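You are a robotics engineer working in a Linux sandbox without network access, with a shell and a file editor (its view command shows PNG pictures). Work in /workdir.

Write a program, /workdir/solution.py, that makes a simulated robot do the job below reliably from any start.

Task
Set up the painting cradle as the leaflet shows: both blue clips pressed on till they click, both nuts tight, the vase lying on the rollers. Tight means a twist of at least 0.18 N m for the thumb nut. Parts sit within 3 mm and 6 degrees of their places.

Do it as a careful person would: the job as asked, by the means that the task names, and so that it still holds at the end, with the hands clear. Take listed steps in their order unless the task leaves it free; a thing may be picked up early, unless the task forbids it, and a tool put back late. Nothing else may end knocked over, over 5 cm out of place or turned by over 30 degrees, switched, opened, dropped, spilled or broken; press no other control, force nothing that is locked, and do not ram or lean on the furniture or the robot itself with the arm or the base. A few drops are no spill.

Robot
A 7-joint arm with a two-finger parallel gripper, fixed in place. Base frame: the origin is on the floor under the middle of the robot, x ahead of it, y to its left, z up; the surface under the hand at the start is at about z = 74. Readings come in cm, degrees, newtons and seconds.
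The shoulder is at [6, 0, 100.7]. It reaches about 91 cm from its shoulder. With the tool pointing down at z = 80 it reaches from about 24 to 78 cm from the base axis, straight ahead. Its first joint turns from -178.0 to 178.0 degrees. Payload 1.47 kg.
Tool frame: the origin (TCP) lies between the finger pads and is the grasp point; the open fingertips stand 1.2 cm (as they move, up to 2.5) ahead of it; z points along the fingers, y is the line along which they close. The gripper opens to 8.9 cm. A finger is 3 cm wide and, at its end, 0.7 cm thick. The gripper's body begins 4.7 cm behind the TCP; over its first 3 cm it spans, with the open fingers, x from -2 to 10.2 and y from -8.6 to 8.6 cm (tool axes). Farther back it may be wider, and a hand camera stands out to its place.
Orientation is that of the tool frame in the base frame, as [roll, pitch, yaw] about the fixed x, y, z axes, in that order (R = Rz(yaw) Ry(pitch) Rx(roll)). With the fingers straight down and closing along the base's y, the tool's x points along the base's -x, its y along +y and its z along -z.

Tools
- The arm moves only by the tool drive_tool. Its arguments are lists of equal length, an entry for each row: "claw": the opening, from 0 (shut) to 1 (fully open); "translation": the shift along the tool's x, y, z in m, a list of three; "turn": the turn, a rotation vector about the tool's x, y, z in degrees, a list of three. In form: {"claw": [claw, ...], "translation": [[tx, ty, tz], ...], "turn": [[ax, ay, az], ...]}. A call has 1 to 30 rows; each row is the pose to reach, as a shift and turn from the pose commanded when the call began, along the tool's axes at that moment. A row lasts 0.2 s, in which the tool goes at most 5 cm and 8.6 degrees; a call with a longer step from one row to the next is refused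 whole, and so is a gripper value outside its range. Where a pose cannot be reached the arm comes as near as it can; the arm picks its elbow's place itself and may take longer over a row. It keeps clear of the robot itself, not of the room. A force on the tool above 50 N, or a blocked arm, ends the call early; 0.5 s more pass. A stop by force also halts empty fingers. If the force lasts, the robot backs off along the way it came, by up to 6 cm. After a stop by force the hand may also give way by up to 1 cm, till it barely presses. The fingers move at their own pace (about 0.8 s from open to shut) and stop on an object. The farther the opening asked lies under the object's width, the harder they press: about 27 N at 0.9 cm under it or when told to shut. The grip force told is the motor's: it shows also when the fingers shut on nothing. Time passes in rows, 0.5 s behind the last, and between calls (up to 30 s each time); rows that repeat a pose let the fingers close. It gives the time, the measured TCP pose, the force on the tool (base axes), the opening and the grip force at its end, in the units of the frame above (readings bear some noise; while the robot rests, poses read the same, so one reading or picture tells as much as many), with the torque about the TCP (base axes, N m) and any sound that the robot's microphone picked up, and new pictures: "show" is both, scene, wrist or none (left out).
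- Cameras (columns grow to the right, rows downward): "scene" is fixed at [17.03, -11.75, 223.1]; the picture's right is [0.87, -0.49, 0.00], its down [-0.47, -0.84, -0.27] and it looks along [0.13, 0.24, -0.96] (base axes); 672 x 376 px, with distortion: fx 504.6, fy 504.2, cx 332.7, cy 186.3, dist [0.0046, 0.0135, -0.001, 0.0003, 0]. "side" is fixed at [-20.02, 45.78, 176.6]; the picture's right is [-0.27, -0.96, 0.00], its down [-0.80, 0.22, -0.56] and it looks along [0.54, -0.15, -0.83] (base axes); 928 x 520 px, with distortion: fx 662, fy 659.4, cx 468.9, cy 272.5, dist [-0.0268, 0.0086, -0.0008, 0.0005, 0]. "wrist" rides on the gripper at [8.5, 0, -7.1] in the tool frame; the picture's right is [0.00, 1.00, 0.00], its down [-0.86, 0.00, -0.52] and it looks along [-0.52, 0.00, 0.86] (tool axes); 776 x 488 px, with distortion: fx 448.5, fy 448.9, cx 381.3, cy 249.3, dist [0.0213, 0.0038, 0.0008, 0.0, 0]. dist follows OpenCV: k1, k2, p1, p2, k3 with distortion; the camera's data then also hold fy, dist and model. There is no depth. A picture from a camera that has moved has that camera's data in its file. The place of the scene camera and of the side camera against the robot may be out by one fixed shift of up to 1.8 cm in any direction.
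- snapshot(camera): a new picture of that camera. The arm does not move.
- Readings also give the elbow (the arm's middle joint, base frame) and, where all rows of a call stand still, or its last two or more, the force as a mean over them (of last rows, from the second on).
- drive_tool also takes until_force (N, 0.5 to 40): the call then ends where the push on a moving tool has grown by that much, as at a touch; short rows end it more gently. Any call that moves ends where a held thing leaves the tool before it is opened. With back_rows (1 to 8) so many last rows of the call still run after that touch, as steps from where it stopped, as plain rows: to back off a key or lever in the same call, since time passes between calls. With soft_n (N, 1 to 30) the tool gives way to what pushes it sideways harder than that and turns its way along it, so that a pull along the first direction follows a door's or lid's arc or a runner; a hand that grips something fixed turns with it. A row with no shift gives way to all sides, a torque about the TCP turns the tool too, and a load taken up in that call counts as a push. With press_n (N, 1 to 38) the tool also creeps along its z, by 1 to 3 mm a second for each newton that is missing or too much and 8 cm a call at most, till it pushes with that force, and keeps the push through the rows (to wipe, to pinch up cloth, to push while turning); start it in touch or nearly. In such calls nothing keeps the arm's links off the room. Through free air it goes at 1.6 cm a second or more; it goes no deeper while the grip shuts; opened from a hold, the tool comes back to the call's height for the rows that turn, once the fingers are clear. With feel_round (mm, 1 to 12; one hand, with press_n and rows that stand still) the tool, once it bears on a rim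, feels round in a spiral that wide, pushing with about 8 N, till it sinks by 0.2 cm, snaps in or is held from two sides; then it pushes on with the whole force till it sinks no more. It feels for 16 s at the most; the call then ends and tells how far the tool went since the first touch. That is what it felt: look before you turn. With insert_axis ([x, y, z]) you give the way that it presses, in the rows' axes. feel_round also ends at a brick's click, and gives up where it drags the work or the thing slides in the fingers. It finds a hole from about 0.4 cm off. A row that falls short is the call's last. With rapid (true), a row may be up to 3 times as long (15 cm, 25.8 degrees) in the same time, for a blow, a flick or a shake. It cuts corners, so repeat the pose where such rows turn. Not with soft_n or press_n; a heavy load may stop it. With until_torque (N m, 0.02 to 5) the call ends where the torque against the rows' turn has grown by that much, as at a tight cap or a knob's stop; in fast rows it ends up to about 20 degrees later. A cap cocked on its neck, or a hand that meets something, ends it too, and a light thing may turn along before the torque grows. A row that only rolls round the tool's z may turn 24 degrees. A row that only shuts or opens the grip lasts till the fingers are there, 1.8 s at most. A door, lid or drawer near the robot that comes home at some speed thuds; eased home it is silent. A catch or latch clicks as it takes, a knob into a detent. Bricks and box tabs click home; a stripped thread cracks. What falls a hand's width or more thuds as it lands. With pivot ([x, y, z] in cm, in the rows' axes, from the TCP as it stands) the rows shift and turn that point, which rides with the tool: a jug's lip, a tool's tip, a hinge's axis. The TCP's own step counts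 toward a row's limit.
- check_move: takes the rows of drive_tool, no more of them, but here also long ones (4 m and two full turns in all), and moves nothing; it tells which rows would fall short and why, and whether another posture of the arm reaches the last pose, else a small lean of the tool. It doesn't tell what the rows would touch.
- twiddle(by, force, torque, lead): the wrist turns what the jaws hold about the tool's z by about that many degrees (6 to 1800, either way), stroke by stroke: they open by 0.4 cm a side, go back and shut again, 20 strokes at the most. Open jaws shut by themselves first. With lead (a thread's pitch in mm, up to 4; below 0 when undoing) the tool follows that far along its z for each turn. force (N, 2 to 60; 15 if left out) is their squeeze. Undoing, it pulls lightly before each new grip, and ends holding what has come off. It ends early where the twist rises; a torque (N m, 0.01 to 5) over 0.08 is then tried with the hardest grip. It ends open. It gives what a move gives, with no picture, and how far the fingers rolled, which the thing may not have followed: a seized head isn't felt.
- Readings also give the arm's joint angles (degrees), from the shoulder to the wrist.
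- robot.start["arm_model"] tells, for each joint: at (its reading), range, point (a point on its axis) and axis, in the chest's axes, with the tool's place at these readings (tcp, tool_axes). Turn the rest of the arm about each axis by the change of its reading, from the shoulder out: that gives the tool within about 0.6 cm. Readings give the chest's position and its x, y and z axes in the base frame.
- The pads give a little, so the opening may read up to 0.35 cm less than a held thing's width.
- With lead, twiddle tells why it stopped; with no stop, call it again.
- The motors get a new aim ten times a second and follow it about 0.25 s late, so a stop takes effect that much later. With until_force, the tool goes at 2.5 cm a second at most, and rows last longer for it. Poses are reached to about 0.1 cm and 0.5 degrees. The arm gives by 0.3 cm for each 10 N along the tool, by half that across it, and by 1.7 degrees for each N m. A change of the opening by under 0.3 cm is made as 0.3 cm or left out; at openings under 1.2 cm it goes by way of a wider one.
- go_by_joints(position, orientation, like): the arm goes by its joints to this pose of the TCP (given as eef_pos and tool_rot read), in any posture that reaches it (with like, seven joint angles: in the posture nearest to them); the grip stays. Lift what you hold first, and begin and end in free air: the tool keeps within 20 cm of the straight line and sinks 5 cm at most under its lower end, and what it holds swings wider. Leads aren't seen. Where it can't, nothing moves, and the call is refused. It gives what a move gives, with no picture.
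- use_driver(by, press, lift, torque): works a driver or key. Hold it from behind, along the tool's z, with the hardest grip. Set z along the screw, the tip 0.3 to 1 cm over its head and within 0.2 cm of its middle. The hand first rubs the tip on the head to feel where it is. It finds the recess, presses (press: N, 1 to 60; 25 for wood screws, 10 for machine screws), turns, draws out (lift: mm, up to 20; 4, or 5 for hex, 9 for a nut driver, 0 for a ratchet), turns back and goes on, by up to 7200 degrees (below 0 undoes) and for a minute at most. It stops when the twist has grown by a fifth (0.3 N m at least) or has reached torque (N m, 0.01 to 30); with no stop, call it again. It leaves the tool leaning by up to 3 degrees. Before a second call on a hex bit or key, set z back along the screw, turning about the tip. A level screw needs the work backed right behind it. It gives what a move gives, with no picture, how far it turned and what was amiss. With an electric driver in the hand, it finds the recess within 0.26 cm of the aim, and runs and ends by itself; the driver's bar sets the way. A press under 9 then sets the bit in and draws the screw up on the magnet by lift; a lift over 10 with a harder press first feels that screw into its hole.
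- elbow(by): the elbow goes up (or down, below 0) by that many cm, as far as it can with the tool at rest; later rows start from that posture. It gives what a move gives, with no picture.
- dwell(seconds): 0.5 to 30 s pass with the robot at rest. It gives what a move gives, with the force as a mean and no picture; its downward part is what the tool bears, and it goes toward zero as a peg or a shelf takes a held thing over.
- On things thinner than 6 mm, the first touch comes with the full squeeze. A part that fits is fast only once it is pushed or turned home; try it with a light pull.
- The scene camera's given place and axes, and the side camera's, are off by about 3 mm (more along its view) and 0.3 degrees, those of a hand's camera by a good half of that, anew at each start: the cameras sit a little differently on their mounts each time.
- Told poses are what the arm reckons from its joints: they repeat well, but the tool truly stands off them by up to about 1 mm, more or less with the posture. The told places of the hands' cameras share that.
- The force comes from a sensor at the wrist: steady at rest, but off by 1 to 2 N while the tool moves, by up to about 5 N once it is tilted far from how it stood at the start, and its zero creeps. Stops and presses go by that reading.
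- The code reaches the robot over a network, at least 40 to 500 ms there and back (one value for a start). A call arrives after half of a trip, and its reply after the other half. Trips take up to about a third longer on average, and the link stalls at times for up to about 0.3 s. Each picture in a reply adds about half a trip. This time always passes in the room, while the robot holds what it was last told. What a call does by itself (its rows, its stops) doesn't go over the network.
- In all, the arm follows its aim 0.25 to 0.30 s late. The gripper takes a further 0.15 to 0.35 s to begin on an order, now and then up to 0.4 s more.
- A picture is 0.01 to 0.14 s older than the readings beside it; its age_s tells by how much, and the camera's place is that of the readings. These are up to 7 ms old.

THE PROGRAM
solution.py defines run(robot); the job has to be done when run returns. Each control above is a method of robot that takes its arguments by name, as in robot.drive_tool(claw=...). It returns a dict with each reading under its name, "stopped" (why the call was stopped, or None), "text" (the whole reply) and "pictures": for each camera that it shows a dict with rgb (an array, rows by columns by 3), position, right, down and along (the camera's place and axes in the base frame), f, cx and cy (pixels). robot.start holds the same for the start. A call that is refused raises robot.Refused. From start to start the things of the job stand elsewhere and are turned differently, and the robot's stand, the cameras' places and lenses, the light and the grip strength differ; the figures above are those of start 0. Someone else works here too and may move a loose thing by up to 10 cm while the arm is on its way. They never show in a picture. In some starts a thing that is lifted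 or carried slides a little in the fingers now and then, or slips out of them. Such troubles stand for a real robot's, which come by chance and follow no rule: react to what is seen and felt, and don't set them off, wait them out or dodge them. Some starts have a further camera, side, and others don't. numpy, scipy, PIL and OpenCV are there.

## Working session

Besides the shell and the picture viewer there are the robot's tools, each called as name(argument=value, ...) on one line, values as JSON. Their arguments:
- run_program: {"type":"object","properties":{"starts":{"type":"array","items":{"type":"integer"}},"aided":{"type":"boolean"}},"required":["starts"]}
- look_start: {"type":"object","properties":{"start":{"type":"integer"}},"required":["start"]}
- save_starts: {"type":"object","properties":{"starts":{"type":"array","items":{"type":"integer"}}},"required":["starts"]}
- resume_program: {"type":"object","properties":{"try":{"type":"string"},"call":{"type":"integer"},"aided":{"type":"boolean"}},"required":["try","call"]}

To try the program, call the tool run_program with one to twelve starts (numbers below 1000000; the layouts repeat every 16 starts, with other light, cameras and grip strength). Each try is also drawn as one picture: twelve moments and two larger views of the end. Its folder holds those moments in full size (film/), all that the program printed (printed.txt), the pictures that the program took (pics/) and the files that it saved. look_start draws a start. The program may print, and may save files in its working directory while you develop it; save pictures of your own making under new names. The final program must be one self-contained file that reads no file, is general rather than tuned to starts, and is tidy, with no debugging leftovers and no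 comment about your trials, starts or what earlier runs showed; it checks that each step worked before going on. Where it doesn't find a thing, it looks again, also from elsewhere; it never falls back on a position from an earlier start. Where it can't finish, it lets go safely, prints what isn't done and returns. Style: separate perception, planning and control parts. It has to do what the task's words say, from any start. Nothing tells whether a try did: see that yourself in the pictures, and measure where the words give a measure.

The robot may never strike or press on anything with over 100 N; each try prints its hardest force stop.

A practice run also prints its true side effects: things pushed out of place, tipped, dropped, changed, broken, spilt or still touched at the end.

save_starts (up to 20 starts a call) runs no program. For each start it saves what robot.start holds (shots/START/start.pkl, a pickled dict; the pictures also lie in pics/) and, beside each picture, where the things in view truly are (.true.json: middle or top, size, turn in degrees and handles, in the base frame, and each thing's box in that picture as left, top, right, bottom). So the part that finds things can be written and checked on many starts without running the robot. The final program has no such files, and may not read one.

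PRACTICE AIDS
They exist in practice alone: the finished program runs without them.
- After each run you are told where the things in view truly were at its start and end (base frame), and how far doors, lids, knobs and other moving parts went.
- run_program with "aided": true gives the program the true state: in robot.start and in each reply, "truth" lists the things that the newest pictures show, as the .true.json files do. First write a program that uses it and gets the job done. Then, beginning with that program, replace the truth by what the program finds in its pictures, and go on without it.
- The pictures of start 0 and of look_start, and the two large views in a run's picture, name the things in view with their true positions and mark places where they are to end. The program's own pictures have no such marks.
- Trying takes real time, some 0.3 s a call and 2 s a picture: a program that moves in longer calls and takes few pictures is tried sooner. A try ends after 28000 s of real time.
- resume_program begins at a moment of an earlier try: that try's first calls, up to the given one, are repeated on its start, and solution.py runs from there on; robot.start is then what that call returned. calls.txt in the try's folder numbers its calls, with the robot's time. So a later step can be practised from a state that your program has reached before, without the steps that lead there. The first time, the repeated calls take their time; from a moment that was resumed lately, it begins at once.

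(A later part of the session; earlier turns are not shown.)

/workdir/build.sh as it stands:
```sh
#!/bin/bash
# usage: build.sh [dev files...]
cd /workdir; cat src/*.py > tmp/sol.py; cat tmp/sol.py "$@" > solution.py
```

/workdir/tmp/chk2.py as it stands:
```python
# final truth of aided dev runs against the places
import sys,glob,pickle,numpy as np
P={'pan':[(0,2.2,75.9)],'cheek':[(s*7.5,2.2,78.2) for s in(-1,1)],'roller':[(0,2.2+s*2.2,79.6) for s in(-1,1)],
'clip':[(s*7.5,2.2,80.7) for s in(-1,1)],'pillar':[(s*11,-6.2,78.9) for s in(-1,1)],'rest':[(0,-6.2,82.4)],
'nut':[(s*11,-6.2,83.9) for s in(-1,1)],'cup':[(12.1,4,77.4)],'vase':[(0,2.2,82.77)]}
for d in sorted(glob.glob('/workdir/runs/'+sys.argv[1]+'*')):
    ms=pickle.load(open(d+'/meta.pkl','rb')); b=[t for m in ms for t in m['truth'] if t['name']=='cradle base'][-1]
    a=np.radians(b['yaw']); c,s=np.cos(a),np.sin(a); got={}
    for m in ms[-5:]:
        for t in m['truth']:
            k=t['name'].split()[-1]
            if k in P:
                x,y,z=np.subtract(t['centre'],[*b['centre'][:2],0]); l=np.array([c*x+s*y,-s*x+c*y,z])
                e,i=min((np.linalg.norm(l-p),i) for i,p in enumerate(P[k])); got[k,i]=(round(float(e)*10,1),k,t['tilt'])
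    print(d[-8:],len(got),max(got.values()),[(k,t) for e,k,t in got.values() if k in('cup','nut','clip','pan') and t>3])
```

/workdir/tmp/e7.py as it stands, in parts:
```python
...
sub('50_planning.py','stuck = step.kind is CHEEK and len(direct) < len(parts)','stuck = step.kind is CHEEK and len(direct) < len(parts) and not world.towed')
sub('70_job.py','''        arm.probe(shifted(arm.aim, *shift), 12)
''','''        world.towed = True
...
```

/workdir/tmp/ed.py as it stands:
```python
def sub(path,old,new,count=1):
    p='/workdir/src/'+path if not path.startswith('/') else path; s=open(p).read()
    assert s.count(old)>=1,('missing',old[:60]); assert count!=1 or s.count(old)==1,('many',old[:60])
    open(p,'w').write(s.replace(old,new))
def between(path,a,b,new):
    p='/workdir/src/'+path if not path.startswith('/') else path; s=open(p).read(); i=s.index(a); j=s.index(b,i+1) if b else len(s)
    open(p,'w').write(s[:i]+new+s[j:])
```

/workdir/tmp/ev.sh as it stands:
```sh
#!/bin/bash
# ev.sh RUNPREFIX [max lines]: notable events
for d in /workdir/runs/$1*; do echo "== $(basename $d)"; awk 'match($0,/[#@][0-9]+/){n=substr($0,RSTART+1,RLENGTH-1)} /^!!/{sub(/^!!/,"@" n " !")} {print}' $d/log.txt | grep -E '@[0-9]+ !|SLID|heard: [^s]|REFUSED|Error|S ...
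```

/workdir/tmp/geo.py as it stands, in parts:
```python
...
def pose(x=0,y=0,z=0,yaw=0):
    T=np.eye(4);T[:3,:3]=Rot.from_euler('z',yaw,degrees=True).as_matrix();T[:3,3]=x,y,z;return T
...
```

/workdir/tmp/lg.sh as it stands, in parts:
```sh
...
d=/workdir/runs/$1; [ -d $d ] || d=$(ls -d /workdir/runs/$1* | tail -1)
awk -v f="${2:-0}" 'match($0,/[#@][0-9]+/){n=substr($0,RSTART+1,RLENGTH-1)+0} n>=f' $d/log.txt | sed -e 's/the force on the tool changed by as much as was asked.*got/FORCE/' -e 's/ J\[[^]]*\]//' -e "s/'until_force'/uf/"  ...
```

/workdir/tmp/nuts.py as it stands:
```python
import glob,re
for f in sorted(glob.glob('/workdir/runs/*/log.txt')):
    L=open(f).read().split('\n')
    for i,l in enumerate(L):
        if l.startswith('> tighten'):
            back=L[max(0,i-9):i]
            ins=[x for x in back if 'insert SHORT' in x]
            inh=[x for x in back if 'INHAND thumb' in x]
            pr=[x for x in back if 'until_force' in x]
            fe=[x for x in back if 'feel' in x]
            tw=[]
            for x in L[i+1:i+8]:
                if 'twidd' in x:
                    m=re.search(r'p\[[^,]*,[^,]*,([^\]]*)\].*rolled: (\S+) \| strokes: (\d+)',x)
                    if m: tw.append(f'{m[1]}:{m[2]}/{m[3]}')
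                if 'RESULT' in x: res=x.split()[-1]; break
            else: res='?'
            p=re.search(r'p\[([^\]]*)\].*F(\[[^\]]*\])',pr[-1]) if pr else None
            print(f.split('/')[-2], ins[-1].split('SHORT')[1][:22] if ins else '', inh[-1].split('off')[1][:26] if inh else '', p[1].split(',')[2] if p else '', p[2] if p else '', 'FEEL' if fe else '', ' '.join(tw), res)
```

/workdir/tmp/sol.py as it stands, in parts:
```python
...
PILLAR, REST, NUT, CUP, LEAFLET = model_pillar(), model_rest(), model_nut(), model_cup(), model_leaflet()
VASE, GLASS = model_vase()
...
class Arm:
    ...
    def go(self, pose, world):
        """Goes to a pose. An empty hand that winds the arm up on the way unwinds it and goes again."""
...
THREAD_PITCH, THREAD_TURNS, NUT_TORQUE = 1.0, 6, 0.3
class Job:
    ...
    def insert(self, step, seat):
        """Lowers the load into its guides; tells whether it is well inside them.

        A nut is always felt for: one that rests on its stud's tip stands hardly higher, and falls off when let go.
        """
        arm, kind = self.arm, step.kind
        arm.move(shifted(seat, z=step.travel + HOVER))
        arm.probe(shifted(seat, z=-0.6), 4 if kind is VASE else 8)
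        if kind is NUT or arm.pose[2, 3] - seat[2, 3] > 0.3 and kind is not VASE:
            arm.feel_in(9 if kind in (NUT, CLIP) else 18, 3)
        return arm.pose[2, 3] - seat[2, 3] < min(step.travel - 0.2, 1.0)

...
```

```bash
cd /workdir; for s in 419 424; do grep -h "twidd\|press_n': 9" runs/046_start$s/log.txt | sed -e 's/J\[[^]]*\]//' -e "s/{'by[^}]*}//" | cut -c1-300; echo; done; grep -h twidd runs/04[136]*/log.txt | sed -e 's/.*strokes: [0-9]*//' | sort | uniq -c; grep -n -A3 "Step(NUT" src/20_models.py; grep -n "def finger_solids" -A22 src/*.py | cut -c1-150
```

```text
  #292 drive 3 {'press_n': 9,'feel_round': 3,'insert_axis': [-0.0,-0.0,1.0]} t837 p[43.83,39.08,86.01] r[-179.7,-0.7,15.1] F[0.4,11.2,3.9] w2.56 g17.1  the tool went since the first touch: [0.05,-0.02,-0.62]
  #293 twidd 0  t901 p[43.77,39.08,85.83] r[179.7,-0.6,-115.5] F[-0.1,0.0,0.1] w3.84 g0.0  fingers rolled: 1030.0 | strokes: 7
  #294 twidd 0  t964 p[43.77,39.05,85.6] r[179.2,-0.2,-116.0] F[0.0,-0.2,0.2] w3.84 g0.1  fingers rolled: 900.0 | strokes: 6
  #295 twidd 0  t999 p[43.76,39.03,85.54] r[-179.6,0.7,45.4] F[-0.3,-0.2,0.3] w3.84 g0.0  fingers rolled: 232.0 | strokes: 4 | stopped: the twist at the wrist rose to the torque asked for
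  #339 drive 3 {'press_n': 9,'feel_round': 3,'insert_axis': [-0.0,-0.0,1.0]} t1127 p[28.76,55.08,86.41] r[-180.0,-1.2,68.1] F[-0.1,0.6,1.2] w2.52 g16.6  the tool went since the first touch: [-0.05,-0.15,-0.21] | stopped in row 3: it sank and bears again,or is held from two sides; the commanded pose 
  #340 twidd 0  t1191 p[28.77,55.14,86.12] r[-179.0,1.0,-92.4] F[0.1,0.1,0.6] w3.84 g0.1  fingers rolled: 1060.0 | strokes: 7
  #341 twidd 0  t1252 p[28.79,55.17,85.91] r[-178.9,0.4,-92.8] F[0.3,0.0,0.7] w3.84 g0.1  fingers rolled: 900.0 | strokes: 6
  #342 twidd 0  t1333 p[28.67,55.11,85.79] r[-179.8,-2.1,19.5] F[0.1,0.1,0.7] w3.84 g0.0  fingers rolled: 599.0 | strokes: 9
  #343 twidd 0  t1369 p[28.69,55.11,85.85] r[179.6,-2.1,48.8] F[0.1,0.1,0.4] w3.84 g0.0  fingers rolled: 133.0 | strokes: 5 | stopped: the twist at the wrist rose to the torque asked for

  #235 drive 3 {'press_n': 9,'feel_round': 3,'insert_axis': [0.0,-0.0,1.0]} t610 p[26.73,38.03,86.28] r[179.0,-1.1,134.5] F[0.5,0.8,0.4] w2.52 g17.2  the tool went since the first touch: [0.0,-0.05,-0.1] | stopped in row 3: it sank and bears again,or is held from two sides; the commanded pose is now
  #236 twidd 0  t676 p[26.72,38.0,85.85] r[-178.8,1.1,-45.3] F[-0.1,0.1,0.1] w3.84 g0.1  fingers rolled: 1080.0 | strokes: 7
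  #237 twidd 0  t738 p[26.69,37.97,85.6] r[-179.0,1.4,-85.4] F[-0.1,0.7,0.3] w3.84 g0.1  fingers rolled: 940.0 | strokes: 6
  #238 twidd 0  t763 p[26.64,38.04,85.57] r[-179.4,-0.8,-1.8] F[-0.1,0.6,0.2] w3.84 g0.0  fingers rolled: 133.0 | strokes: 3 | stopped: the twist at the wrist rose to the torque asked for
  #253 drive 3 {'press_n': 9,'feel_round': 3,'insert_axis': [0.0,0.0,1.0]} t808 p[42.23,22.49,86.19] r[-179.1,-0.2,-46.6] F[0.8,1.2,0.2] w2.52 g17.4  the tool went since the first touch: [-0.02,-0.02,-0.15] | stopped in row 3: it sank and bears again,or is held from two sides; the commanded pose is 
  #254 twidd 0  t869 p[42.27,22.52,85.78] r[-179.4,0.0,-117.3] F[0.0,0.5,-0.3] w3.84 g0.0  fingers rolled: 970.0 | strokes: 6
  #255 twidd 0  t940 p[42.32,22.46,85.57] r[179.7,-1.1,-31.2] F[0.1,0.8,0.0] w3.88 g0.1  fingers rolled: 814.0 | strokes: 7
  #256 twidd 0  t978 p[42.28,22.5,85.58] r[179.4,-0.5,23.3] F[-0.2,0.7,-0.2] w3.94 g0.1  fingers rolled: 348.0 | strokes: 5 | stopped: the twist at the wrist rose to the torque asked for

    127 
      1  | stopped: the grip shut on nothing
     63  | stopped: the twist at the wrist rose to the torque asked for
251:            + [Step(NUT, frame(s * STUD_X, STUD_Y, rest + 1.2), 1.0, 2.0) for s in sides]
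252-            + [Step(CUP, frame(CUP_X, CUP_Y, POCKET_FLOOR), 1.0)]
253-            + [Step(VASE, frame(-5.98, CRADLE_Y, vase) @ ON_END, 1.2)])
254-
src/20_models.py:352:def finger_solids(opening):
src/20_models.py-353-    """What the fingers hide from the hand's camera, in the tool's frame."""
src/20_models.py-354-    tip, inner = fingertip(opening), opening / 2
src/20_models.py-355-    return Solids.around(box(xs, side * (inner + np.array(ys)), tip - np.array(zs)) for side in (-1, 1)
src/20_models.py-356-                         for xs, ys, zs in (((-1.6, 1.6), (0, 0.75), (0, 4.4)),
src/20_models.py-357-                                            ((-1.0, 1.0), (0, 1.3), (0.7, 4.4)),
src/20_models.py-358-                                            ((-1.6, 1.6), (-0.1, 2.2), (4.0, 8.0))))
src/20_models.py-359-
src/20_models.py-360-
```

```bash
cd /workdir/tmp; python - <<'E'
from ed import *
sub('70_job.py','''        A nut is always felt for: one that rests on its stud's tip stands hardly higher, and falls off when let go.
''','''        A nut has to stop just where its thread begins: only a little higher it is on the stud's tip and may fall.
''')
sub('70_job.py','''        if kind is NUT or arm.pose[2, 3] - seat[2, 3] > 0.3 and kind is not VASE:''','''        short = arm.pose[2, 3] - seat[2, 3]
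        held_up = abs(short - THREAD_TURNS * THREAD_PITCH / 10) > 0.07 if kind is NUT else short > 0.3
        if held_up and kind is not VASE:''')
E
cd ..; ./build.sh dev_log.py; awk 'length>120' tmp/sol.py; grep -n -A16 "def insert" src/70_job.py
```

```text
140:    def insert(self, step, seat):
141-        """Lowers the load into its guides; tells whether it is well inside them.
142-
143-        A nut has to stop just where its thread begins: only a little higher it is on the stud's tip and may fall.
144-        """
145-        arm, kind = self.arm, step.kind
146-        arm.move(shifted(seat, z=step.travel + HOVER))
147-        arm.probe(shifted(seat, z=-0.6), 4 if kind is VASE else 8)
148-        short = arm.pose[2, 3] - seat[2, 3]
149-        held_up = abs(short - THREAD_TURNS * THREAD_PITCH / 10) > 0.07 if kind is NUT else short > 0.3
150-        if held_up and kind is not VASE:
151-            arm.feel_in(9 if kind in (NUT, CLIP) else 18, 3)
152-        return arm.pose[2, 3] - seat[2, 3] < min(step.travel - 0.2, 1.0)
153-
154-    def put(self, transfer):
155-        arm, world, step, kind = self.arm, self.world, transfer.step, transfer.part.kind
156-        place, snaps = inv(world.base.pose) @ transfer.goal, arm.snaps
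```

run_program(starts=[427,428,429,430,431,432,433,434,435,440,441,443], aided=true)

```text
start 427: the program ran to its end; ended at 1074 s after 303 calls; force stops 0; side effects: none; picture: runs/047_start427/film.png
truly, at the start (base frame, cm): cradle base middle [42.4, 38.2, 79.0], turned -45.0 degrees; drip pan middle [67.5, -1.5, 74.9], turned 89.0 degrees; slotted cheek middle [31.8, 76.6, 78.0], turned -44.0 degrees; rubber roller middle [14.0, 47.9, 75.4], turned 78.0 degrees; rest pillar middle [80.6, 25.0, 76.9], turned -6.0 degrees; slotted cheek middle [36.1, 72.5, 78.0], turned -44.0 degrees; rubber roller middle [26.7, 59.5, 76.2], turned -43.0 degrees; rest pillar middle [51.8, 12.1, 76.9], turned 114.0 degrees; hand rest middle [30.7, 29.6, 74.6], turned -52.0 degrees; brush cup middle [45.6, 15.5, 76.4], turned 49.0 degrees; half painted vase middle [84.5, 16.1, 80.0], turned 133.0 degrees; keeper clip middle [12.7, 64.3, 74.9], turned -47.0 degrees; thumb nut middle [58.1, 22.6, 74.9], turned -12.0 degrees; keeper clip middle [4.1, 57.1, 74.9], turned 16.0 degrees; thumb nut middle [55.8, 4.7, 74.9], turned 56.0 degrees; roller holder middle [24.8, 57.4, 74.7], turned -43.0 degrees
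truly, at the end (base frame, cm): cradle base middle [42.4, 38.2, 79.0], turned -45.0 degrees; drip pan middle [43.9, 39.8, 75.9], turned 135.0 degrees; slotted cheek middle [49.2, 34.4, 78.2], turned -45.0 degrees; rubber roller middle [42.3, 38.2, 79.6], turned 135.0 degrees; rest pillar middle [45.7, 26.0, 78.9], turned -71.0 degrees; slotted cheek middle [38.7, 45.1, 78.2], turned -45.0 degrees; rubber roller middle [45.5, 41.3, 79.6], turned -45.0 degrees; rest pillar middle [30.3, 41.5, 78.9], turned 167.0 degrees; hand rest middle [38.0, 33.7, 82.4], turned -45.0 degrees; brush cup middle [53.7, 32.4, 77.4], turned 6.0 degrees; half painted vase middle [43.9, 39.7, 82.7], turned 45.0 degrees; keeper clip middle [38.7, 45.1, 80.7], turned -45.0 degrees; thumb nut middle [30.3, 41.6, 83.9], turned 74.0 degrees; keeper clip middle [49.2, 34.4, 80.7], turned -45.0 degrees; thumb nut middle [45.8, 26.0, 83.9], turned -29.0 degrees; leaflet middle [59.2, 55.4, 87.3], turned -48.0 degrees
notes [303]

start 428: the program ran to its end; ended at 1067 s after 321 calls; force stops 0; side effects: none; picture: runs/047_start428/film.png
truly, at the start (base frame, cm): cradle base middle [57.0, 2.0, 79.0], turned -90.0 degrees; drip pan middle [59.9, -42.2, 74.9], turned -5.0 degrees; slotted cheek middle [72.0, 34.0, 78.0], turned -85.0 degrees; rubber roller middle [54.3, 27.2, 76.2], turned -94.0 degrees; rest pillar middle [43.9, -20.7, 76.9], turned -3.0 degrees; slotted cheek middle [72.5, 28.0, 78.0], turned -85.0 degrees; rubber roller middle [51.3, 55.4, 75.4], turned 158.0 degrees; rest pillar middle [48.2, -29.6, 76.9], turned -30.0 degrees; hand rest middle [44.5, 5.8, 74.6], turned -92.0 degrees; brush cup middle [61.3, -21.0, 76.4], turned -72.0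 degrees; half painted vase middle [74.0, -33.4, 80.0], turned -54.0 degrees; keeper clip middle [57.0, 42.1, 74.9], turned -150.0 degrees; thumb nut middle [69.0, -9.7, 74.9], turned 72.0 degrees; keeper clip middle [45.8, 40.6, 74.9], turned 107.0 degrees; thumb nut middle [52.9, -31.7, 74.9], turned 5.0 degrees; roller holder middle [57.1, 27.1, 74.7], turned -94.0 degrees
truly, at the end (base frame, cm): cradle base middle [57.0, 2.0, 79.0], turned -90.0 degrees; drip pan middle [59.2, 2.0, 75.9], turned -90.0 degrees; slotted cheek middle [59.2, -5.5, 78.2], turned -90.0 degrees; rubber roller middle [57.0, 1.9, 79.6], turned -90.0 degrees; rest pillar middle [50.8, -9.0, 78.9], turned -34.0 degrees; slotted cheek middle [59.2, 9.5, 78.2], turned -90.0 degrees; rubber roller middle [61.5, 2.0, 79.6], turned 90.0 degrees; rest pillar middle [50.7, 12.9, 78.9], turned 17.0 degrees; hand rest middle [50.8, 1.9, 82.4], turned -90.0 degrees; brush cup middle [61.0, -10.0, 77.4], turned -113.0 degrees; half painted vase middle [59.3, 2.0, 82.7], turned 0.0 degrees; keeper clip middle [59.2, -5.5, 80.7], turned -90.0 degrees; thumb nut middle [50.8, -9.0, 83.9], turned 14.0 degrees; keeper clip middle [59.2, 9.5, 80.7], turned 90.0 degrees; thumb nut middle [50.8, 13.0, 83.9], turned 105.0 degrees; leaflet middle [81.9, 2.0, 87.3], turned -90.0 degrees
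notes [321]

start 429: the program ran to its end; ended at 1070 s after 316 calls; force stops 0; side effects: none; picture: runs/047_start429/film.png
truly, at the start (base frame, cm): cradle base middle [52.0, 2.0, 79.0], turned -90.0 degrees; drip pan middle [53.2, -42.5, 74.9], turned 167.0 degrees; slotted cheek middle [69.3, 31.0, 78.0], turned -82.0 degrees; rubber roller middle [37.1, 39.6, 75.4], turned -112.0 degrees; rest pillar middle [37.8, -23.5, 76.9], turned -128.0 degrees; slotted cheek middle [70.2, 25.1, 78.0], turned -82.0 degrees; rubber roller middle [55.4, 33.1, 76.2], turned -93.0 degrees; rest pillar middle [55.3, -33.4, 76.9], turned -55.0 degrees; hand rest middle [34.6, 8.8, 74.6], turned -95.0 degrees; brush cup middle [36.2, -33.7, 76.4], turned -16.0 degrees; half painted vase middle [44.3, -19.9, 80.0], turned 3.0 degrees; keeper clip middle [74.2, 43.1, 74.9], turned -74.0 degrees; thumb nut middle [61.1, -35.7, 74.9], turned -175.0 degrees; keeper clip middle [43.7, 21.6, 74.9], turned -90.0 degrees; thumb nut middle [51.6, -27.5, 74.9], turned -21.0 degrees; leaflet middle [74.5, -4.2, 87.3], turned -89.0 degrees
truly, at the end (base frame, cm): cradle base middle [52.0, 2.0, 79.0], turned -90.0 degrees; drip pan middle [54.3, 1.9, 75.9], turned 90.0 degrees; slotted cheek middle [54.2, 9.5, 78.2], turned -90.0 degrees; rubber roller middle [56.4, 1.9, 79.6], turned -90.0 degrees; rest pillar middle [45.8, -9.0, 78.9], turned -135.0 degrees; slotted cheek middle [54.2, -5.6, 78.2], turned -90.0 degrees; rubber roller middle [52.1, 2.0, 79.6], turned -90.0 degrees; rest pillar middle [45.8, 13.0, 78.9], turned -6.0 degrees; hand rest middle [45.9, 2.0, 82.4], turned -90.0 degrees; brush cup middle [56.1, -10.2, 77.4], turned -35.0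 degrees; half painted vase middle [54.2, 1.8, 82.8], turned 180.0 degrees; keeper clip middle [54.2, -5.6, 80.7], turned 90.0 degrees; thumb nut middle [45.8, 13.0, 83.9], turned -75.0 degrees; keeper clip middle [54.2, 9.5, 80.7], turned -90.0 degrees; thumb nut middle [45.8, -9.0, 83.9], turned -73.0 degrees; leaflet middle [74.5, -4.2, 87.3], turned -89.0 degrees
notes [229, 316]

start 430: the program ran to its end; ended at 998 s after 295 calls; force stops 0; side effects: none; picture: runs/047_start430/film.png
truly, at the start (base frame, cm): cradle base middle [42.4, 31.1, 79.0], turned -45.0 degrees; drip pan middle [85.6, 20.7, 74.9], turned 168.0 degrees; slotted cheek middle [29.7, 67.4, 78.0], turned -33.0 degrees; rubber roller middle [24.3, 78.5, 75.4], turned 56.0 degrees; rest pillar middle [86.7, 4.0, 76.9], turned -150.0 degrees; slotted cheek middle [34.8, 64.2, 78.0], turned -33.0 degrees; rubber roller middle [25.1, 51.7, 76.2], turned -42.0 degrees; rest pillar middle [41.6, 9.0, 76.9], turned -15.0 degrees; hand rest middle [24.9, 26.6, 74.6], turned -57.0 degrees; brush cup middle [60.0, 15.6, 76.4], turned 145.0 degrees; half painted vase middle [69.3, 15.0, 80.0], turned 60.0 degrees; keeper clip middle [-1.7, 63.0, 74.9], turned 65.0 degrees; thumb nut middle [47.6, 10.5, 74.9], turned 67.0 degrees; keeper clip middle [6.3, 58.1, 74.9], turned -40.0 degrees; thumb nut middle [64.8, -6.5, 74.9], turned -172.0 degrees
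truly, at the end (base frame, cm): cradle base middle [42.4, 31.1, 79.0], turned -45.0 degrees; drip pan middle [44.0, 32.7, 75.9], turned 135.0 degrees; slotted cheek middle [38.7, 38.0, 78.2], turned -45.0 degrees; rubber roller middle [45.6, 34.1, 79.6], turned 135.0 degrees; rest pillar middle [45.8, 18.9, 78.9], turned -41.0 degrees; slotted cheek middle [49.3, 27.3, 78.2], turned -45.0 degrees; rubber roller middle [42.5, 31.1, 79.6], turned -45.0 degrees; rest pillar middle [30.2, 34.4, 78.9], turned 37.0 degrees; hand rest middle [38.0, 26.8, 82.4], turned -45.0 degrees; brush cup middle [53.9, 25.3, 77.4], turned 85.0 degrees; half painted vase middle [43.9, 32.6, 82.8], turned 44.0 degrees; keeper clip middle [49.3, 27.3, 80.7], turned 135.0 degrees; thumb nut middle [30.3, 34.5, 83.9], turned 126.0 degrees; keeper clip middle [38.7, 38.0, 80.7], turned -45.0 degrees; thumb nut middle [45.8, 18.9, 83.9], turned 130.0 degrees; leaflet middle [57.2, 47.2, 87.3], turned -44.0 degrees
notes [295]

start 431: the program ran to its end; ended at 991 s after 295 calls; force stops 0; side effects: none; picture: runs/047_start431/film.png
truly, at the start (base frame, cm): cradle base middle [42.4, 38.2, 79.0], turned -45.0 degrees; drip pan middle [69.6, 8.0, 74.9], turned 48.0 degrees; slotted cheek middle [29.3, 75.9, 78.0], turned -47.0 degrees; rubber roller middle [17.4, 49.7, 75.4], turned -59.0 degrees; rest pillar middle [79.9, 37.1, 76.9], turned 90.0 degrees; slotted cheek middle [33.4, 71.6, 78.0], turned -47.0 degrees; rubber roller middle [26.4, 58.9, 76.2], turned -44.0 degrees; rest pillar middle [40.8, 21.9, 76.9], turned -11.0 degrees; hand rest middle [24.0, 30.7, 74.6], turned 132.0 degrees; brush cup middle [69.2, 19.2, 76.4], turned 171.0 degrees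; half painted vase middle [64.7, 28.4, 80.0], turned 38.0 degrees; keeper clip middle [13.1, 69.8, 74.9], turned 142.0 degrees; thumb nut middle [54.0, 43.5, 74.9], turned -27.0 degrees; keeper clip middle [4.0, 73.0, 74.9], turned 52.0 degrees; thumb nut middle [58.6, 19.8, 74.9], turned -171.0 degrees; roller holder middle [24.5, 56.9, 74.7], turned -44.0 degrees
truly, at the end (base frame, cm): cradle base middle [42.4, 38.2, 79.0], turned -45.0 degrees; drip pan middle [44.0, 39.9, 75.9], turned 135.0 degrees; slotted cheek middle [49.3, 34.5, 78.2], turned -45.0 degrees; rubber roller middle [42.4, 38.2, 79.6], turned -45.0 degrees; rest pillar middle [45.8, 26.1, 78.9], turned 159.0 degrees; slotted cheek middle [38.7, 45.1, 78.2], turned -45.0 degrees; rubber roller middle [45.5, 41.4, 79.6], turned -45.0 degrees; rest pillar middle [30.3, 41.6, 78.9], turned 31.0 degrees; hand rest middle [38.1, 33.7, 82.4], turned 135.0 degrees; brush cup middle [53.7, 32.5, 77.4], turned 129.0 degrees; half painted vase middle [43.8, 39.8, 82.7], turned 45.0 degrees; keeper clip middle [38.7, 45.1, 80.7], turned 135.0 degrees; thumb nut middle [45.8, 26.0, 83.9], turned -2.0 degrees; keeper clip middle [49.3, 34.5, 80.7], turned 136.0 degrees; thumb nut middle [30.3, 41.6, 83.9], turned -83.0 degrees; leaflet middle [60.0, 55.8, 87.3], turned -45.0 degrees
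notes [295]

start 432: the program ran to its end; ended at 927 s after 296 calls; force stops 0; side effects: none; picture: runs/047_start432/film.png
truly, at the start (base frame, cm): cradle base middle [42.4, 31.1, 79.0], turned -45.0 degrees; drip pan middle [60.0, 10.8, 74.9], turned 131.0 degrees; slotted cheek middle [29.7, 65.9, 78.0], turned -44.0 degrees; rubber roller middle [19.2, 49.1, 76.2], turned -48.0 degrees; rest pillar middle [66.1, -5.8, 76.9], turned -177.0 degrees; slotted cheek middle [34.0, 61.7, 78.0], turned -44.0 degrees; rubber roller middle [23.3, 52.8, 76.2], turned -48.0 degrees; rest pillar middle [39.4, 12.1, 76.9], turned 1.0 degrees; hand rest middle [29.1, 25.0, 74.6], turned -55.0 degrees; brush cup middle [60.4, -3.4, 76.4], turned -157.0 degrees; half painted vase middle [74.7, 21.6, 80.0], turned 177.0 degrees; keeper clip middle [21.4, 75.4, 74.9], turned -9.0 degrees; thumb nut middle [43.3, 8.7, 74.9], turned 105.0 degrees; keeper clip middle [15.7, 40.6, 74.9], turned -167.0 degrees; thumb nut middle [48.7, 6.1, 74.9], turned -146.0 degrees; leaflet middle [58.0, 47.6, 87.3], turned -47.0 degrees
truly, at the end (base frame, cm): cradle base middle [42.4, 31.1, 79.0], turned -45.0 degrees; drip pan middle [44.0, 32.7, 75.9], turned 135.0 degrees; slotted cheek middle [49.3, 27.4, 78.2], turned -45.0 degrees; rubber roller middle [42.5, 31.1, 79.6], turned -45.0 degrees; rest pillar middle [30.3, 34.5, 78.9], turned -116.0 degrees; slotted cheek middle [38.7, 37.9, 78.2], turned -45.0 degrees; rubber roller middle [45.5, 34.2, 79.6], turned -45.0 degrees; rest pillar middle [45.8, 18.9, 78.9], turned -4.0 degrees; hand rest middle [38.2, 26.8, 82.4], turned -45.0 degrees; brush cup middle [53.7, 25.4, 77.4], turned -175.0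 degrees; half painted vase middle [43.9, 32.7, 82.8], turned 45.0 degrees; keeper clip middle [49.3, 27.4, 80.7], turned -45.0 degrees; thumb nut middle [45.8, 19.0, 83.9], turned 33.0 degrees; keeper clip middle [38.7, 37.9, 80.7], turned 135.0 degrees; thumb nut middle [30.3, 34.5, 83.9], turned -44.0 degrees; leaflet middle [58.0, 47.6, 87.3], turned -47.0 degrees
notes [296]

start 433: the program ran to its end; ended at 1429 s after 425 calls; force stops 0; side effects: none; picture: runs/047_start433/film.png
truly, at the start (base frame, cm): cradle base middle [42.4, 31.1, 79.0], turned -45.0 degrees; drip pan middle [66.2, 18.4, 74.9], turned -33.0 degrees; slotted cheek middle [25.1, 67.7, 78.0], turned -41.0 degrees; rubber roller middle [21.3, 47.5, 76.2], turned -45.0 degrees; rest pillar middle [79.6, 19.0, 76.9], turned -146.0 degrees; slotted cheek middle [29.6, 63.7, 78.0], turned -41.0 degrees; rubber roller middle [16.0, 42.3, 75.4], turned 127.0 degrees; rest pillar middle [62.0, 13.0, 76.9], turned -24.0 degrees; hand rest middle [23.9, 24.3, 74.6], turned 137.0 degrees; brush cup middle [71.2, 3.6, 76.4], turned -16.0 degrees; half painted vase middle [71.4, -8.8, 80.0], turned 127.0 degrees; keeper clip middle [16.5, 77.9, 74.9], turned 18.0 degrees; thumb nut middle [42.2, 11.1, 74.9], turned -176.0 degrees; keeper clip middle [2.7, 50.8, 74.9], turned -104.0 degrees; thumb nut middle [78.7, 5.3, 74.9], turned 80.0 degrees; leaflet middle [60.0, 48.7, 87.3], turned -45.0 degrees
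truly, at the end (base frame, cm): cradle base middle [42.4, 31.1, 79.0], turned -45.0 degrees; drip pan middle [44.1, 32.6, 75.9], turned -45.0 degrees; slotted cheek middle [38.6, 37.9, 78.2], turned -45.0 degrees; rubber roller middle [45.5, 34.2, 79.6], turned -45.0 degrees; rest pillar middle [45.8, 19.0, 78.9], turned 129.0 degrees; slotted cheek middle [49.3, 27.4, 78.2], turned 135.0 degrees; rubber roller middle [42.4, 31.1, 79.6], turned 135.0 degrees; rest pillar middle [30.2, 34.4, 78.9], turned 22.0 degrees; hand rest middle [38.0, 26.6, 82.4], turned 135.0 degrees; brush cup middle [53.7, 25.4, 77.4], turned -40.0 degrees; half painted vase middle [43.8, 32.7, 82.7], turned 45.0 degrees; keeper clip middle [49.3, 27.4, 80.7], turned -44.0 degrees; thumb nut middle [30.2, 34.5, 83.9], turned -79.0 degrees; keeper clip middle [38.6, 37.9, 80.7], turned 135.0 degrees; thumb nut middle [45.8, 19.0, 83.9], turned -5.0 degrees; leaflet middle [60.0, 48.7, 87.3], turned -45.0 degrees
notes [51, 87, 134, 425]

start 434: the program ran to its end; ended at 1096 s after 349 calls; force stops 0; side effects: none; picture: runs/047_start434/film.png
truly, at the start (base frame, cm): cradle base middle [47.0, 22.0, 79.0], turned -90.0 degrees; drip pan middle [45.4, -27.3, 74.9], turned 86.0 degrees; slotted cheek middle [59.5, 56.2, 78.0], turned -78.0 degrees; rubber roller middle [30.9, 42.1, 75.4], turned -67.0 degrees; rest pillar middle [37.1, -2.7, 76.9], turned -25.0 degrees; slotted cheek middle [60.7, 50.4, 78.0], turned -78.0 degrees; rubber roller middle [46.9, 50.3, 76.2], turned -76.0 degrees; rest pillar middle [47.6, 0.1, 76.9], turned -100.0 degrees; hand rest middle [30.4, 16.5, 74.6], turned -81.0 degrees; brush cup middle [77.2, -7.6, 76.4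], turned -166.0 degrees; half painted vase middle [53.5, -5.3, 80.0], turned -86.0 degrees; keeper clip middle [50.0, 64.0, 74.9], turned 95.0 degrees; thumb nut middle [51.6, -13.5, 74.9], turned -114.0 degrees; keeper clip middle [54.4, 70.9, 74.9], turned 133.0 degrees; thumb nut middle [43.6, -7.7, 74.9], turned -162.0 degrees; leaflet middle [70.3, 21.0, 87.3], turned -89.0 degrees
truly, at the end (base frame, cm): cradle base middle [47.0, 22.0, 79.0], turned -90.0 degrees; drip pan middle [49.2, 22.0, 75.9], turned 90.0 degrees; slotted cheek middle [49.3, 14.5, 78.2], turned 90.0 degrees; rubber roller middle [51.5, 21.9, 79.6], turned -90.0 degrees; rest pillar middle [40.8, 11.0, 78.9], turned -62.0 degrees; slotted cheek middle [49.3, 29.5, 78.2], turned -90.0 degrees; rubber roller middle [47.0, 22.0, 79.6], turned -90.0 degrees; rest pillar middle [40.8, 32.9, 78.9], turned -56.0 degrees; hand rest middle [40.8, 22.0, 82.4], turned -90.0 degrees; brush cup middle [51.1, 9.9, 77.4], turned -88.0 degrees; half painted vase middle [49.3, 22.1, 82.7], turned -2.0 degrees; keeper clip middle [49.3, 29.5, 80.7], turned -90.0 degrees; thumb nut middle [40.8, 33.0, 83.9], turned -65.0 degrees; keeper clip middle [49.3, 14.5, 80.7], turned 90.0 degrees; thumb nut middle [40.8, 11.0, 83.9], turned 105.0 degrees; leaflet middle [70.3, 21.0, 87.3], turned -89.0 degrees
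notes [244, 349]

start 435: the program ran to its end; ended at 1118 s after 353 calls; force stops 0; side effects: none; picture: runs/047_start435/film.png
truly, at the start (base frame, cm): cradle base middle [31.7, 43.0, 79.0], turned 133.0 degrees; drip pan middle [71.7, 16.3, 74.9], turned -129.0 degrees; slotted cheek middle [31.1, 81.5, 78.0], turned -45.0 degrees; rubber roller middle [11.2, 59.4, 76.2], turned -45.0 degrees; rest pillar middle [54.9, 23.2, 76.9], turned 173.0 degrees; slotted cheek middle [35.4, 77.3, 78.0], turned -45.0 degrees; rubber roller middle [15.2, 63.4, 76.2], turned -45.0 degrees; rest pillar middle [40.9, 25.3, 76.9], turned -147.0 degrees; hand rest middle [16.4, 34.7, 74.6], turned 150.0 degrees; brush cup middle [47.2, 20.6, 76.4], turned 87.0 degrees; half painted vase middle [67.0, 31.8, 80.0], turned -56.0 degrees; keeper clip middle [-6.5, 63.8, 74.9], turned 114.0 degrees; thumb nut middle [52.9, 10.3, 74.9], turned -162.0 degrees; keeper clip middle [0.8, 47.9, 74.9], turned -152.0 degrees; thumb nut middle [55.1, -3.1, 74.9], turned 51.0 degrees; roller holder middle [13.2, 61.4, 74.7], turned -45.0 degrees
truly, at the end (base frame, cm): cradle base middle [31.7, 43.0, 79.0], turned 133.0 degrees; drip pan middle [30.0, 41.4, 75.9], turned -47.0 degrees; slotted cheek middle [24.9, 47.0, 78.2], turned 133.0 degrees; rubber roller middle [31.6, 42.9, 79.6], turned -47.0 degrees; rest pillar middle [43.7, 39.1, 78.9], turned 171.0 degrees; slotted cheek middle [35.1, 36.0, 78.2], turned 133.0 degrees; rubber roller middle [28.3, 40.1, 79.6], turned -47.0 degrees; rest pillar middle [28.7, 55.2, 78.9], turned -120.0 degrees; hand rest middle [36.1, 47.2, 82.4], turned 132.0 degrees; brush cup middle [20.6, 49.1, 77.4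], turned 174.0 degrees; half painted vase middle [30.0, 41.5, 82.7], turned 44.0 degrees; keeper clip middle [35.1, 36.0, 80.7], turned 133.0 degrees; thumb nut middle [43.7, 39.1, 83.9], turned -178.0 degrees; keeper clip middle [24.9, 47.0, 80.7], turned 133.0 degrees; thumb nut middle [28.7, 55.3, 83.9], turned 100.0 degrees; leaflet middle [50.3, 53.9, 87.3], turned -45.0 degrees
notes [353]

start 440: the program ran to its end; ended at 1014 s after 321 calls; force stops 0; side effects: none; picture: runs/047_start440/film.png
truly, at the start (base frame, cm): cradle base middle [38.9, 34.6, 79.0], turned -45.0 degrees; drip pan middle [57.3, 20.4, 74.9], turned -56.0 degrees; slotted cheek middle [25.5, 67.1, 78.0], turned -44.0 degrees; rubber roller middle [-1.9, 64.6, 75.4], turned -131.0 degrees; rest pillar middle [28.4, 18.8, 76.9], turned -140.0 degrees; slotted cheek middle [29.8, 62.9, 78.0], turned -44.0 degrees; rubber roller middle [11.5, 41.0, 75.4], turned 146.0 degrees; rest pillar middle [52.9, 37.1, 76.9], turned -92.0 degrees; hand rest middle [29.8, 25.0, 74.6], turned -41.0 degrees; brush cup middle [73.6, 8.8, 76.4], turned -173.0 degrees; half painted vase middle [72.9, 24.4, 80.0], turned 174.0 degrees; keeper clip middle [13.4, 71.0, 74.9], turned -53.0 degrees; thumb nut middle [46.3, 9.4, 74.9], turned 149.0 degrees; keeper clip middle [24.0, 78.2, 74.9], turned 19.0 degrees; thumb nut middle [48.0, 15.8, 74.9], turned -174.0 degrees; roller holder middle [19.8, 53.0, 74.7], turned -45.0 degrees
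truly, at the end (base frame, cm): cradle base middle [38.9, 34.7, 79.0], turned -45.0 degrees; drip pan middle [40.5, 36.2, 75.9], turned -45.0 degrees; slotted cheek middle [45.7, 30.9, 78.2], turned -45.0 degrees; rubber roller middle [38.9, 34.6, 79.6], turned -45.0 degrees; rest pillar middle [42.2, 22.6, 78.9], turned -163.0 degrees; slotted cheek middle [35.2, 41.6, 78.2], turned -45.0 degrees; rubber roller middle [41.9, 37.8, 79.6], turned 134.0 degrees; rest pillar middle [26.7, 38.1, 78.9], turned -26.0 degrees; hand rest middle [34.5, 30.4, 82.4], turned -45.0 degrees; brush cup middle [50.3, 28.9, 77.4], turned 151.0 degrees; half painted vase middle [40.4, 36.3, 82.7], turned 45.0 degrees; keeper clip middle [35.2, 41.6, 80.7], turned -45.0 degrees; thumb nut middle [42.3, 22.5, 83.9], turned 78.0 degrees; keeper clip middle [45.7, 30.9, 80.7], turned 135.0 degrees; thumb nut middle [26.7, 38.1, 83.9], turned -143.0 degrees; leaflet middle [56.5, 52.2, 87.3], turned -45.0 degrees
notes [321]

start 441: the program ran to its end; ended at 1251 s after 400 calls; force stops 0; side effects: none; picture: runs/047_start441/film.png
truly, at the start (base frame, cm): cradle base middle [53.0, 27.6, 79.0], turned -45.0 degrees; drip pan middle [64.9, 7.0, 74.9], turned -148.0 degrees; slotted cheek middle [37.5, 64.6, 78.0], turned -39.0 degrees; rubber roller middle [18.4, 67.9, 75.4], turned -131.0 degrees; rest pillar middle [73.9, 17.2, 76.9], turned -111.0 degrees; slotted cheek middle [42.2, 60.9, 78.0], turned -39.0 degrees; rubber roller middle [35.3, 45.9, 76.2], turned -72.0 degrees; rest pillar middle [51.1, 3.6, 76.9], turned -35.0 degrees; hand rest middle [44.9, 16.1, 74.6], turned -44.0 degrees; brush cup middle [70.7, 1.1, 76.4], turned 28.0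 degrees; half painted vase middle [79.2, -5.3, 80.0], turned -90.0 degrees; keeper clip middle [10.3, 48.5, 74.9], turned 147.0 degrees; thumb nut middle [38.8, 11.7, 74.9], turned 171.0 degrees; keeper clip middle [27.0, 30.8, 74.9], turned 12.0 degrees; thumb nut middle [81.3, 17.0, 74.9], turned 30.0 degrees; roller holder middle [32.6, 45.0, 74.7], turned -72.0 degrees
truly, at the end (base frame, cm): cradle base middle [53.0, 27.6, 79.0], turned -45.0 degrees; drip pan middle [54.7, 29.1, 75.9], turned 135.0 degrees; slotted cheek middle [49.3, 34.5, 78.2], turned -45.0 degrees; rubber roller middle [56.1, 30.7, 79.6], turned 135.0 degrees; rest pillar middle [40.8, 31.0, 78.9], turned -84.0 degrees; slotted cheek middle [59.8, 23.8, 78.2], turned -45.0 degrees; rubber roller middle [53.0, 27.5, 79.6], turned 135.0 degrees; rest pillar middle [56.4, 15.5, 78.9], turned -33.0 degrees; hand rest middle [48.6, 23.3, 82.4], turned -45.0 degrees; brush cup middle [64.3, 21.9, 77.4], turned 3.0 degrees; half painted vase middle [54.5, 29.2, 82.8], turned -135.0 degrees; keeper clip middle [49.3, 34.5, 80.7], turned 135.0 degrees; thumb nut middle [40.9, 31.0, 83.9], turned -99.0 degrees; keeper clip middle [59.8, 23.8, 80.7], turned -45.0 degrees; thumb nut middle [56.4, 15.4, 83.9], turned 43.0 degrees; leaflet middle [69.3, 44.1, 87.3], turned -42.0 degrees
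notes [64, 269, 400]

start 443: the program ran to its end; ended at 1067 s after 301 calls; force stops 0; side effects: none; picture: runs/047_start443/film.png
truly, at the start (base frame, cm): cradle base middle [42.4, 38.2, 79.0], turned -45.0 degrees; drip pan middle [67.5, -1.5, 74.9], turned 89.0 degrees; slotted cheek middle [31.8, 76.6, 78.0], turned -44.0 degrees; rubber roller middle [14.0, 47.9, 75.4], turned 78.0 degrees; rest pillar middle [80.6, 25.0, 76.9], turned -6.0 degrees; slotted cheek middle [36.1, 72.5, 78.0], turned -44.0 degrees; rubber roller middle [26.7, 59.5, 76.2], turned -43.0 degrees; rest pillar middle [51.8, 12.1, 76.9], turned 114.0 degrees; hand rest middle [30.7, 29.6, 74.6], turned -52.0 degrees; brush cup middle [45.6, 15.5, 76.4], turned 49.0 degrees; half painted vase middle [84.5, 16.1, 80.0], turned 133.0 degrees; keeper clip middle [12.7, 64.3, 74.9], turned -47.0 degrees; thumb nut middle [58.1, 22.6, 74.9], turned -12.0 degrees; keeper clip middle [4.1, 57.1, 74.9], turned 16.0 degrees; thumb nut middle [55.8, 4.7, 74.9], turned 56.0 degrees
truly, at the end (base frame, cm): cradle base middle [42.4, 38.2, 79.0], turned -45.0 degrees; drip pan middle [43.8, 39.7, 75.9], turned 135.0 degrees; slotted cheek middle [49.2, 34.4, 78.2], turned -45.0 degrees; rubber roller middle [42.4, 38.3, 79.6], turned 135.0 degrees; rest pillar middle [45.8, 26.0, 78.9], turned -72.0 degrees; slotted cheek middle [38.7, 45.1, 78.2], turned -45.0 degrees; rubber roller middle [45.5, 41.2, 79.6], turned -45.0 degrees; rest pillar middle [30.2, 41.6, 78.9], turned 157.0 degrees; hand rest middle [38.0, 33.8, 82.4], turned -45.0 degrees; brush cup middle [53.8, 32.4, 77.4], turned 2.0 degrees; half painted vase middle [43.9, 39.8, 82.8],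 turned 45.0 degrees; keeper clip middle [38.7, 45.1, 80.7], turned -45.0 degrees; thumb nut middle [30.3, 41.6, 83.9], turned 70.0 degrees; keeper clip middle [49.2, 34.4, 80.7], turned -45.0 degrees; thumb nut middle [45.8, 26.0, 83.9], turned -16.0 degrees; leaflet middle [59.2, 55.4, 87.3], turned -48.0 degrees
notes [301]
```

```bash
cd /workdir; python tmp/chk2.py 047; tmp/ev.sh 047 | cut -c1-700; python tmp/nuts.py | grep ^047 | cut -c1-150 | awk '{$5="";$6="";$7="";$8="";print}'
```

```text
start427 14 (1.2, 'rest', 0) []
start428 14 (1.4, 'pillar', 0) []
start429 14 (2.0, 'vase', 90) []
start430 14 (1.4, 'roller', 9) []
start431 14 (1.8, 'vase', 90) []
start432 14 (2.0, 'rest', 0) []
start433 14 (1.8, 'vase', 90) []
start434 14 (1.6, 'vase', 90) []
start435 14 (2.1, 'roller', 9) []
start440 14 (1.1, 'roller', 9) []
start441 14 (1.5, 'pan', 0) []
start443 14 (1.7, 'pan', 0) []
== 047_start427
@189 INHAND pillar off[0.08 0.1 0.93] tilt0 SLID|@288 INHAND vase off[ 0.28 -0.02 0.16] tilt90 SLID
== 047_start428

== 047_start429
@229 ! nut does not show where it was|@240 5s FOUND nut [ 41.72 -27.41 74.89] mytilt0 s0.89 err[ 0.02 -0.01 -0.01] -0.0 tilt0
== 047_start430

== 047_start431
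@83 INHAND cheek off[-0.26 0.13 0.07] tilt0 SLID
== 047_start432

== 047_start433
@51 ! pan does not show where it was|@61 25s FOUND pan [71.61 14.61 74.94] mytilt0 s0.81 err[-0.09 0.01 0.04] -0.2 tilt0|@87 ! cheek: the part has left the fingers|@99 24s FOUND cheek [39.95 37.79 77.2 ] mytilt79 s0.71 err[-0.05 -0.01 -0. ] 2.0 tilt79|@110 26s FOUND hand rest [23.86 24.33 74.72] mytilt0 s0.67 confirmed err[-0.04 0.03 0.12] 0.4 tilt0|@127 21s FOUND cheek [41.75 38.63 77.35] mytilt79 s0.79 err[-0.05 0.03 0.05] 10.8 tilt79|@127 plan_step took 9s|@134 ! cheek: the part has left the fingers|@147 21s FOUND cheek [41.87 38.64 77.38] mytilt79 s0.77 err[-0.03 -0.06 0.08] 14.2 tilt80|@147 plan_step took 10s|@283 INHAND clip off[-0.22 -0.09 0.38] tilt2 SLID
== 047_start434
@56 INHAND pan off[ 0. -0.15 0.21] tilt1 SLID|@86 INHAND cheek off[-0.03 -0.03 0.52] tilt3 SLID|@244 ! pillar: the part has left the fingers|@256 5s FOUND pillar [40.9 10.95 79.02] mytilt0 s0.94 err[0.1 0.05 0.12] 0.0 tilt0|@282 INHAND nut off[-0.13 -0.01 0.24] tilt0 SLID
== 047_start435
@78 INHAND cheek off[-0.32 0.03 0.24] tilt0 SLID|@181 INHAND clip off[-0.19 -0.09 0.15] tilt0 SLID
== 047_start440

== 047_start441
@64 ! cheek: the part has left the fingers|@77 23s FOUND cheek [51.05 32.38 77.44] mytilt90 s0.76 err[-0.15 -0.02 0.04] -6.6 tilt90|@269 ! pillar: the part has left the fingers|@282 6s FOUND pillar [51.83 4.8 76.97] mytilt0 s0.91 err[-0.07 0. 0.07] -0.0 tilt0
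== 047_start443
@285 INHAND vase off[-0.03 0.01 0.28] tilt90 SLID
047_start427 [ 0.14 -0.05     0.08] tilt0 86.42 [2.8,-0.7,0.6] 86.15:1080.0/7 85.98:950.0/6 86.01:133.0/3 True
047_start427 [0.08 0.02 0.61]     0.03] tilt0 86.39 [0.0,-0.5,0.8] 86.22:980.0/6 86.06:900.0/6 86.0:281.0/4 True
047_start428 [0.04 0.12 0.64]     tilt0 86.28 [0.2,0.3,0.6] 85.96:1080.0/7 85.63:950.0/6 85.58:134.0/3 True
047_start428 [-0.01 -0.06 0.61]     tilt0 86.34 [0.2,-0.4,0.3] 86.03:980.0/6 85.87:900.0/6 85.78:284.0/4 True
047_start429 [0.1 0.08 0.65]     tilt0 86.35 [0.3,1.3,0.3] 86.04:1080.0/7 85.67:940.0/6 85.62:132.0/3 True
047_start429 [-0.06 0.02 0.62]     0.06] tilt0 86.34 [-0.4,0.7,1.0] 86.12:970.0/6 85.95:900.0/6 85.84:308.0/4 True
047_start430 [0.03 0.11 0.59]     tilt0 86.39 [2.4,2.5,-0.1] 86.04:1080.0/7 85.79:950.0/6 85.74:134.0/3 True
047_start430 [ 0.05 -0.05     0.13] tilt0 86.43 [0.4,-0.4,1.0] 86.12:980.0/6 85.9:900.0/6 85.76:285.0/4 True
047_start431 [-0.09 -0.02 0.49]     tilt0 86.59 [-0.6,-0.6,-0.5] FEEL 85.83:1080.0/7 85.6:950.0/6 85.56:138.0/3 True
047_start431 [-0. -0.12 0.58]     tilt0 86.35 [0.3,-0.3,1.3] 86.24:980.0/6 85.91:890.0/6 85.79:294.0/4 True
047_start432 [-0.03 -0.04 0.6     0.08] tilt0 86.36 [0.0,0.3,0.4] 85.96:1080.0/7 85.83:950.0/6 85.75:134.0/4 True
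047_start432 [0.01 0. 0.6     0.05] tilt0 86.34 [-0.1,0.2,0.4] 86.02:980.0/6 85.84:900.0/6 85.69:286.0/4 True
047_start433 [-0.07 0.07 0.59]     tilt0 86.36 [-0.4,1.3,0.2] 85.96:1080.0/7 85.68:950.0/6 85.61:133.0/3 True
047_start433 [ 0.15 -0.12     0.14] tilt0 86.43 [2.5,-0.1,-0.6] 86.19:980.0/6 85.92:900.0/6 85.84:291.0/4 True
047_start434 [-0.13 0.06 0.6     0.24] tilt0 86.41 [-2.5,1.6,0.6] 86.07:1080.0/7 85.81:930.0/6 85.75:127.0/3 True
047_start434 [-0.14 -0.08 0.55]     ] tilt1 86.38 [-2.3,1.3,0.5] 86.08:950.0/6 85.79:900.0/6 85.71:309.0/4 True
047_start435 [0.1 0.13 0.6     0.1 ] tilt0 86.85 [1.6,2.3,-0.2] 86.58:1060.0/7 86.32:880.0/6 86.31:232.0/4 True
047_start435 [-0.02 0.09 0.57]     tilt0 86.84 [0.5,0.5,0.4] 86.56:1060.0/7 86.41:900.0/6 86.4:206.0/4 True
047_start440 [-0. -0.09 0.45]     tilt0 86.6 [0.4,-0.3,0.4] FEEL 85.92:1080.0/7 85.68:940.0/6 85.64:134.0/3 True
047_start440 [0.01 0.01 0.59]     -0.03] tilt0 86.31 [0.0,-0.6,0.4] 86.03:970.0/6 85.72:900.0/6 85.65:285.0/4 True
047_start441 [ 0.15 -0.19     0.06] tilt0 86.36 [0.8,-3.1,1.5] 86.11:1080.0/7 85.87:1010.0/7 85.93:108.0/4 True
047_start441 [ 0.06 -0.02     -0.08 0.13] tilt0 86.38 [0.2,-0.1,0.3] 86.14:1030.0/7 85.93:900.0/6 85.97:233.0/4 True
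047_start443 [ 0.1 -0.05     0.07] tilt0 86.37 [0.3,0.0,0.5] 86.22:1080.0/7 86.02:950.0/6 85.95:133.0/3 True
047_start443 [0.05 0.03 0.57]     0.09] tilt0 86.37 [-0.1,-0.3,0.1] 86.17:980.0/6 86.02:900.0/6 85.95:290.0/4 True
```

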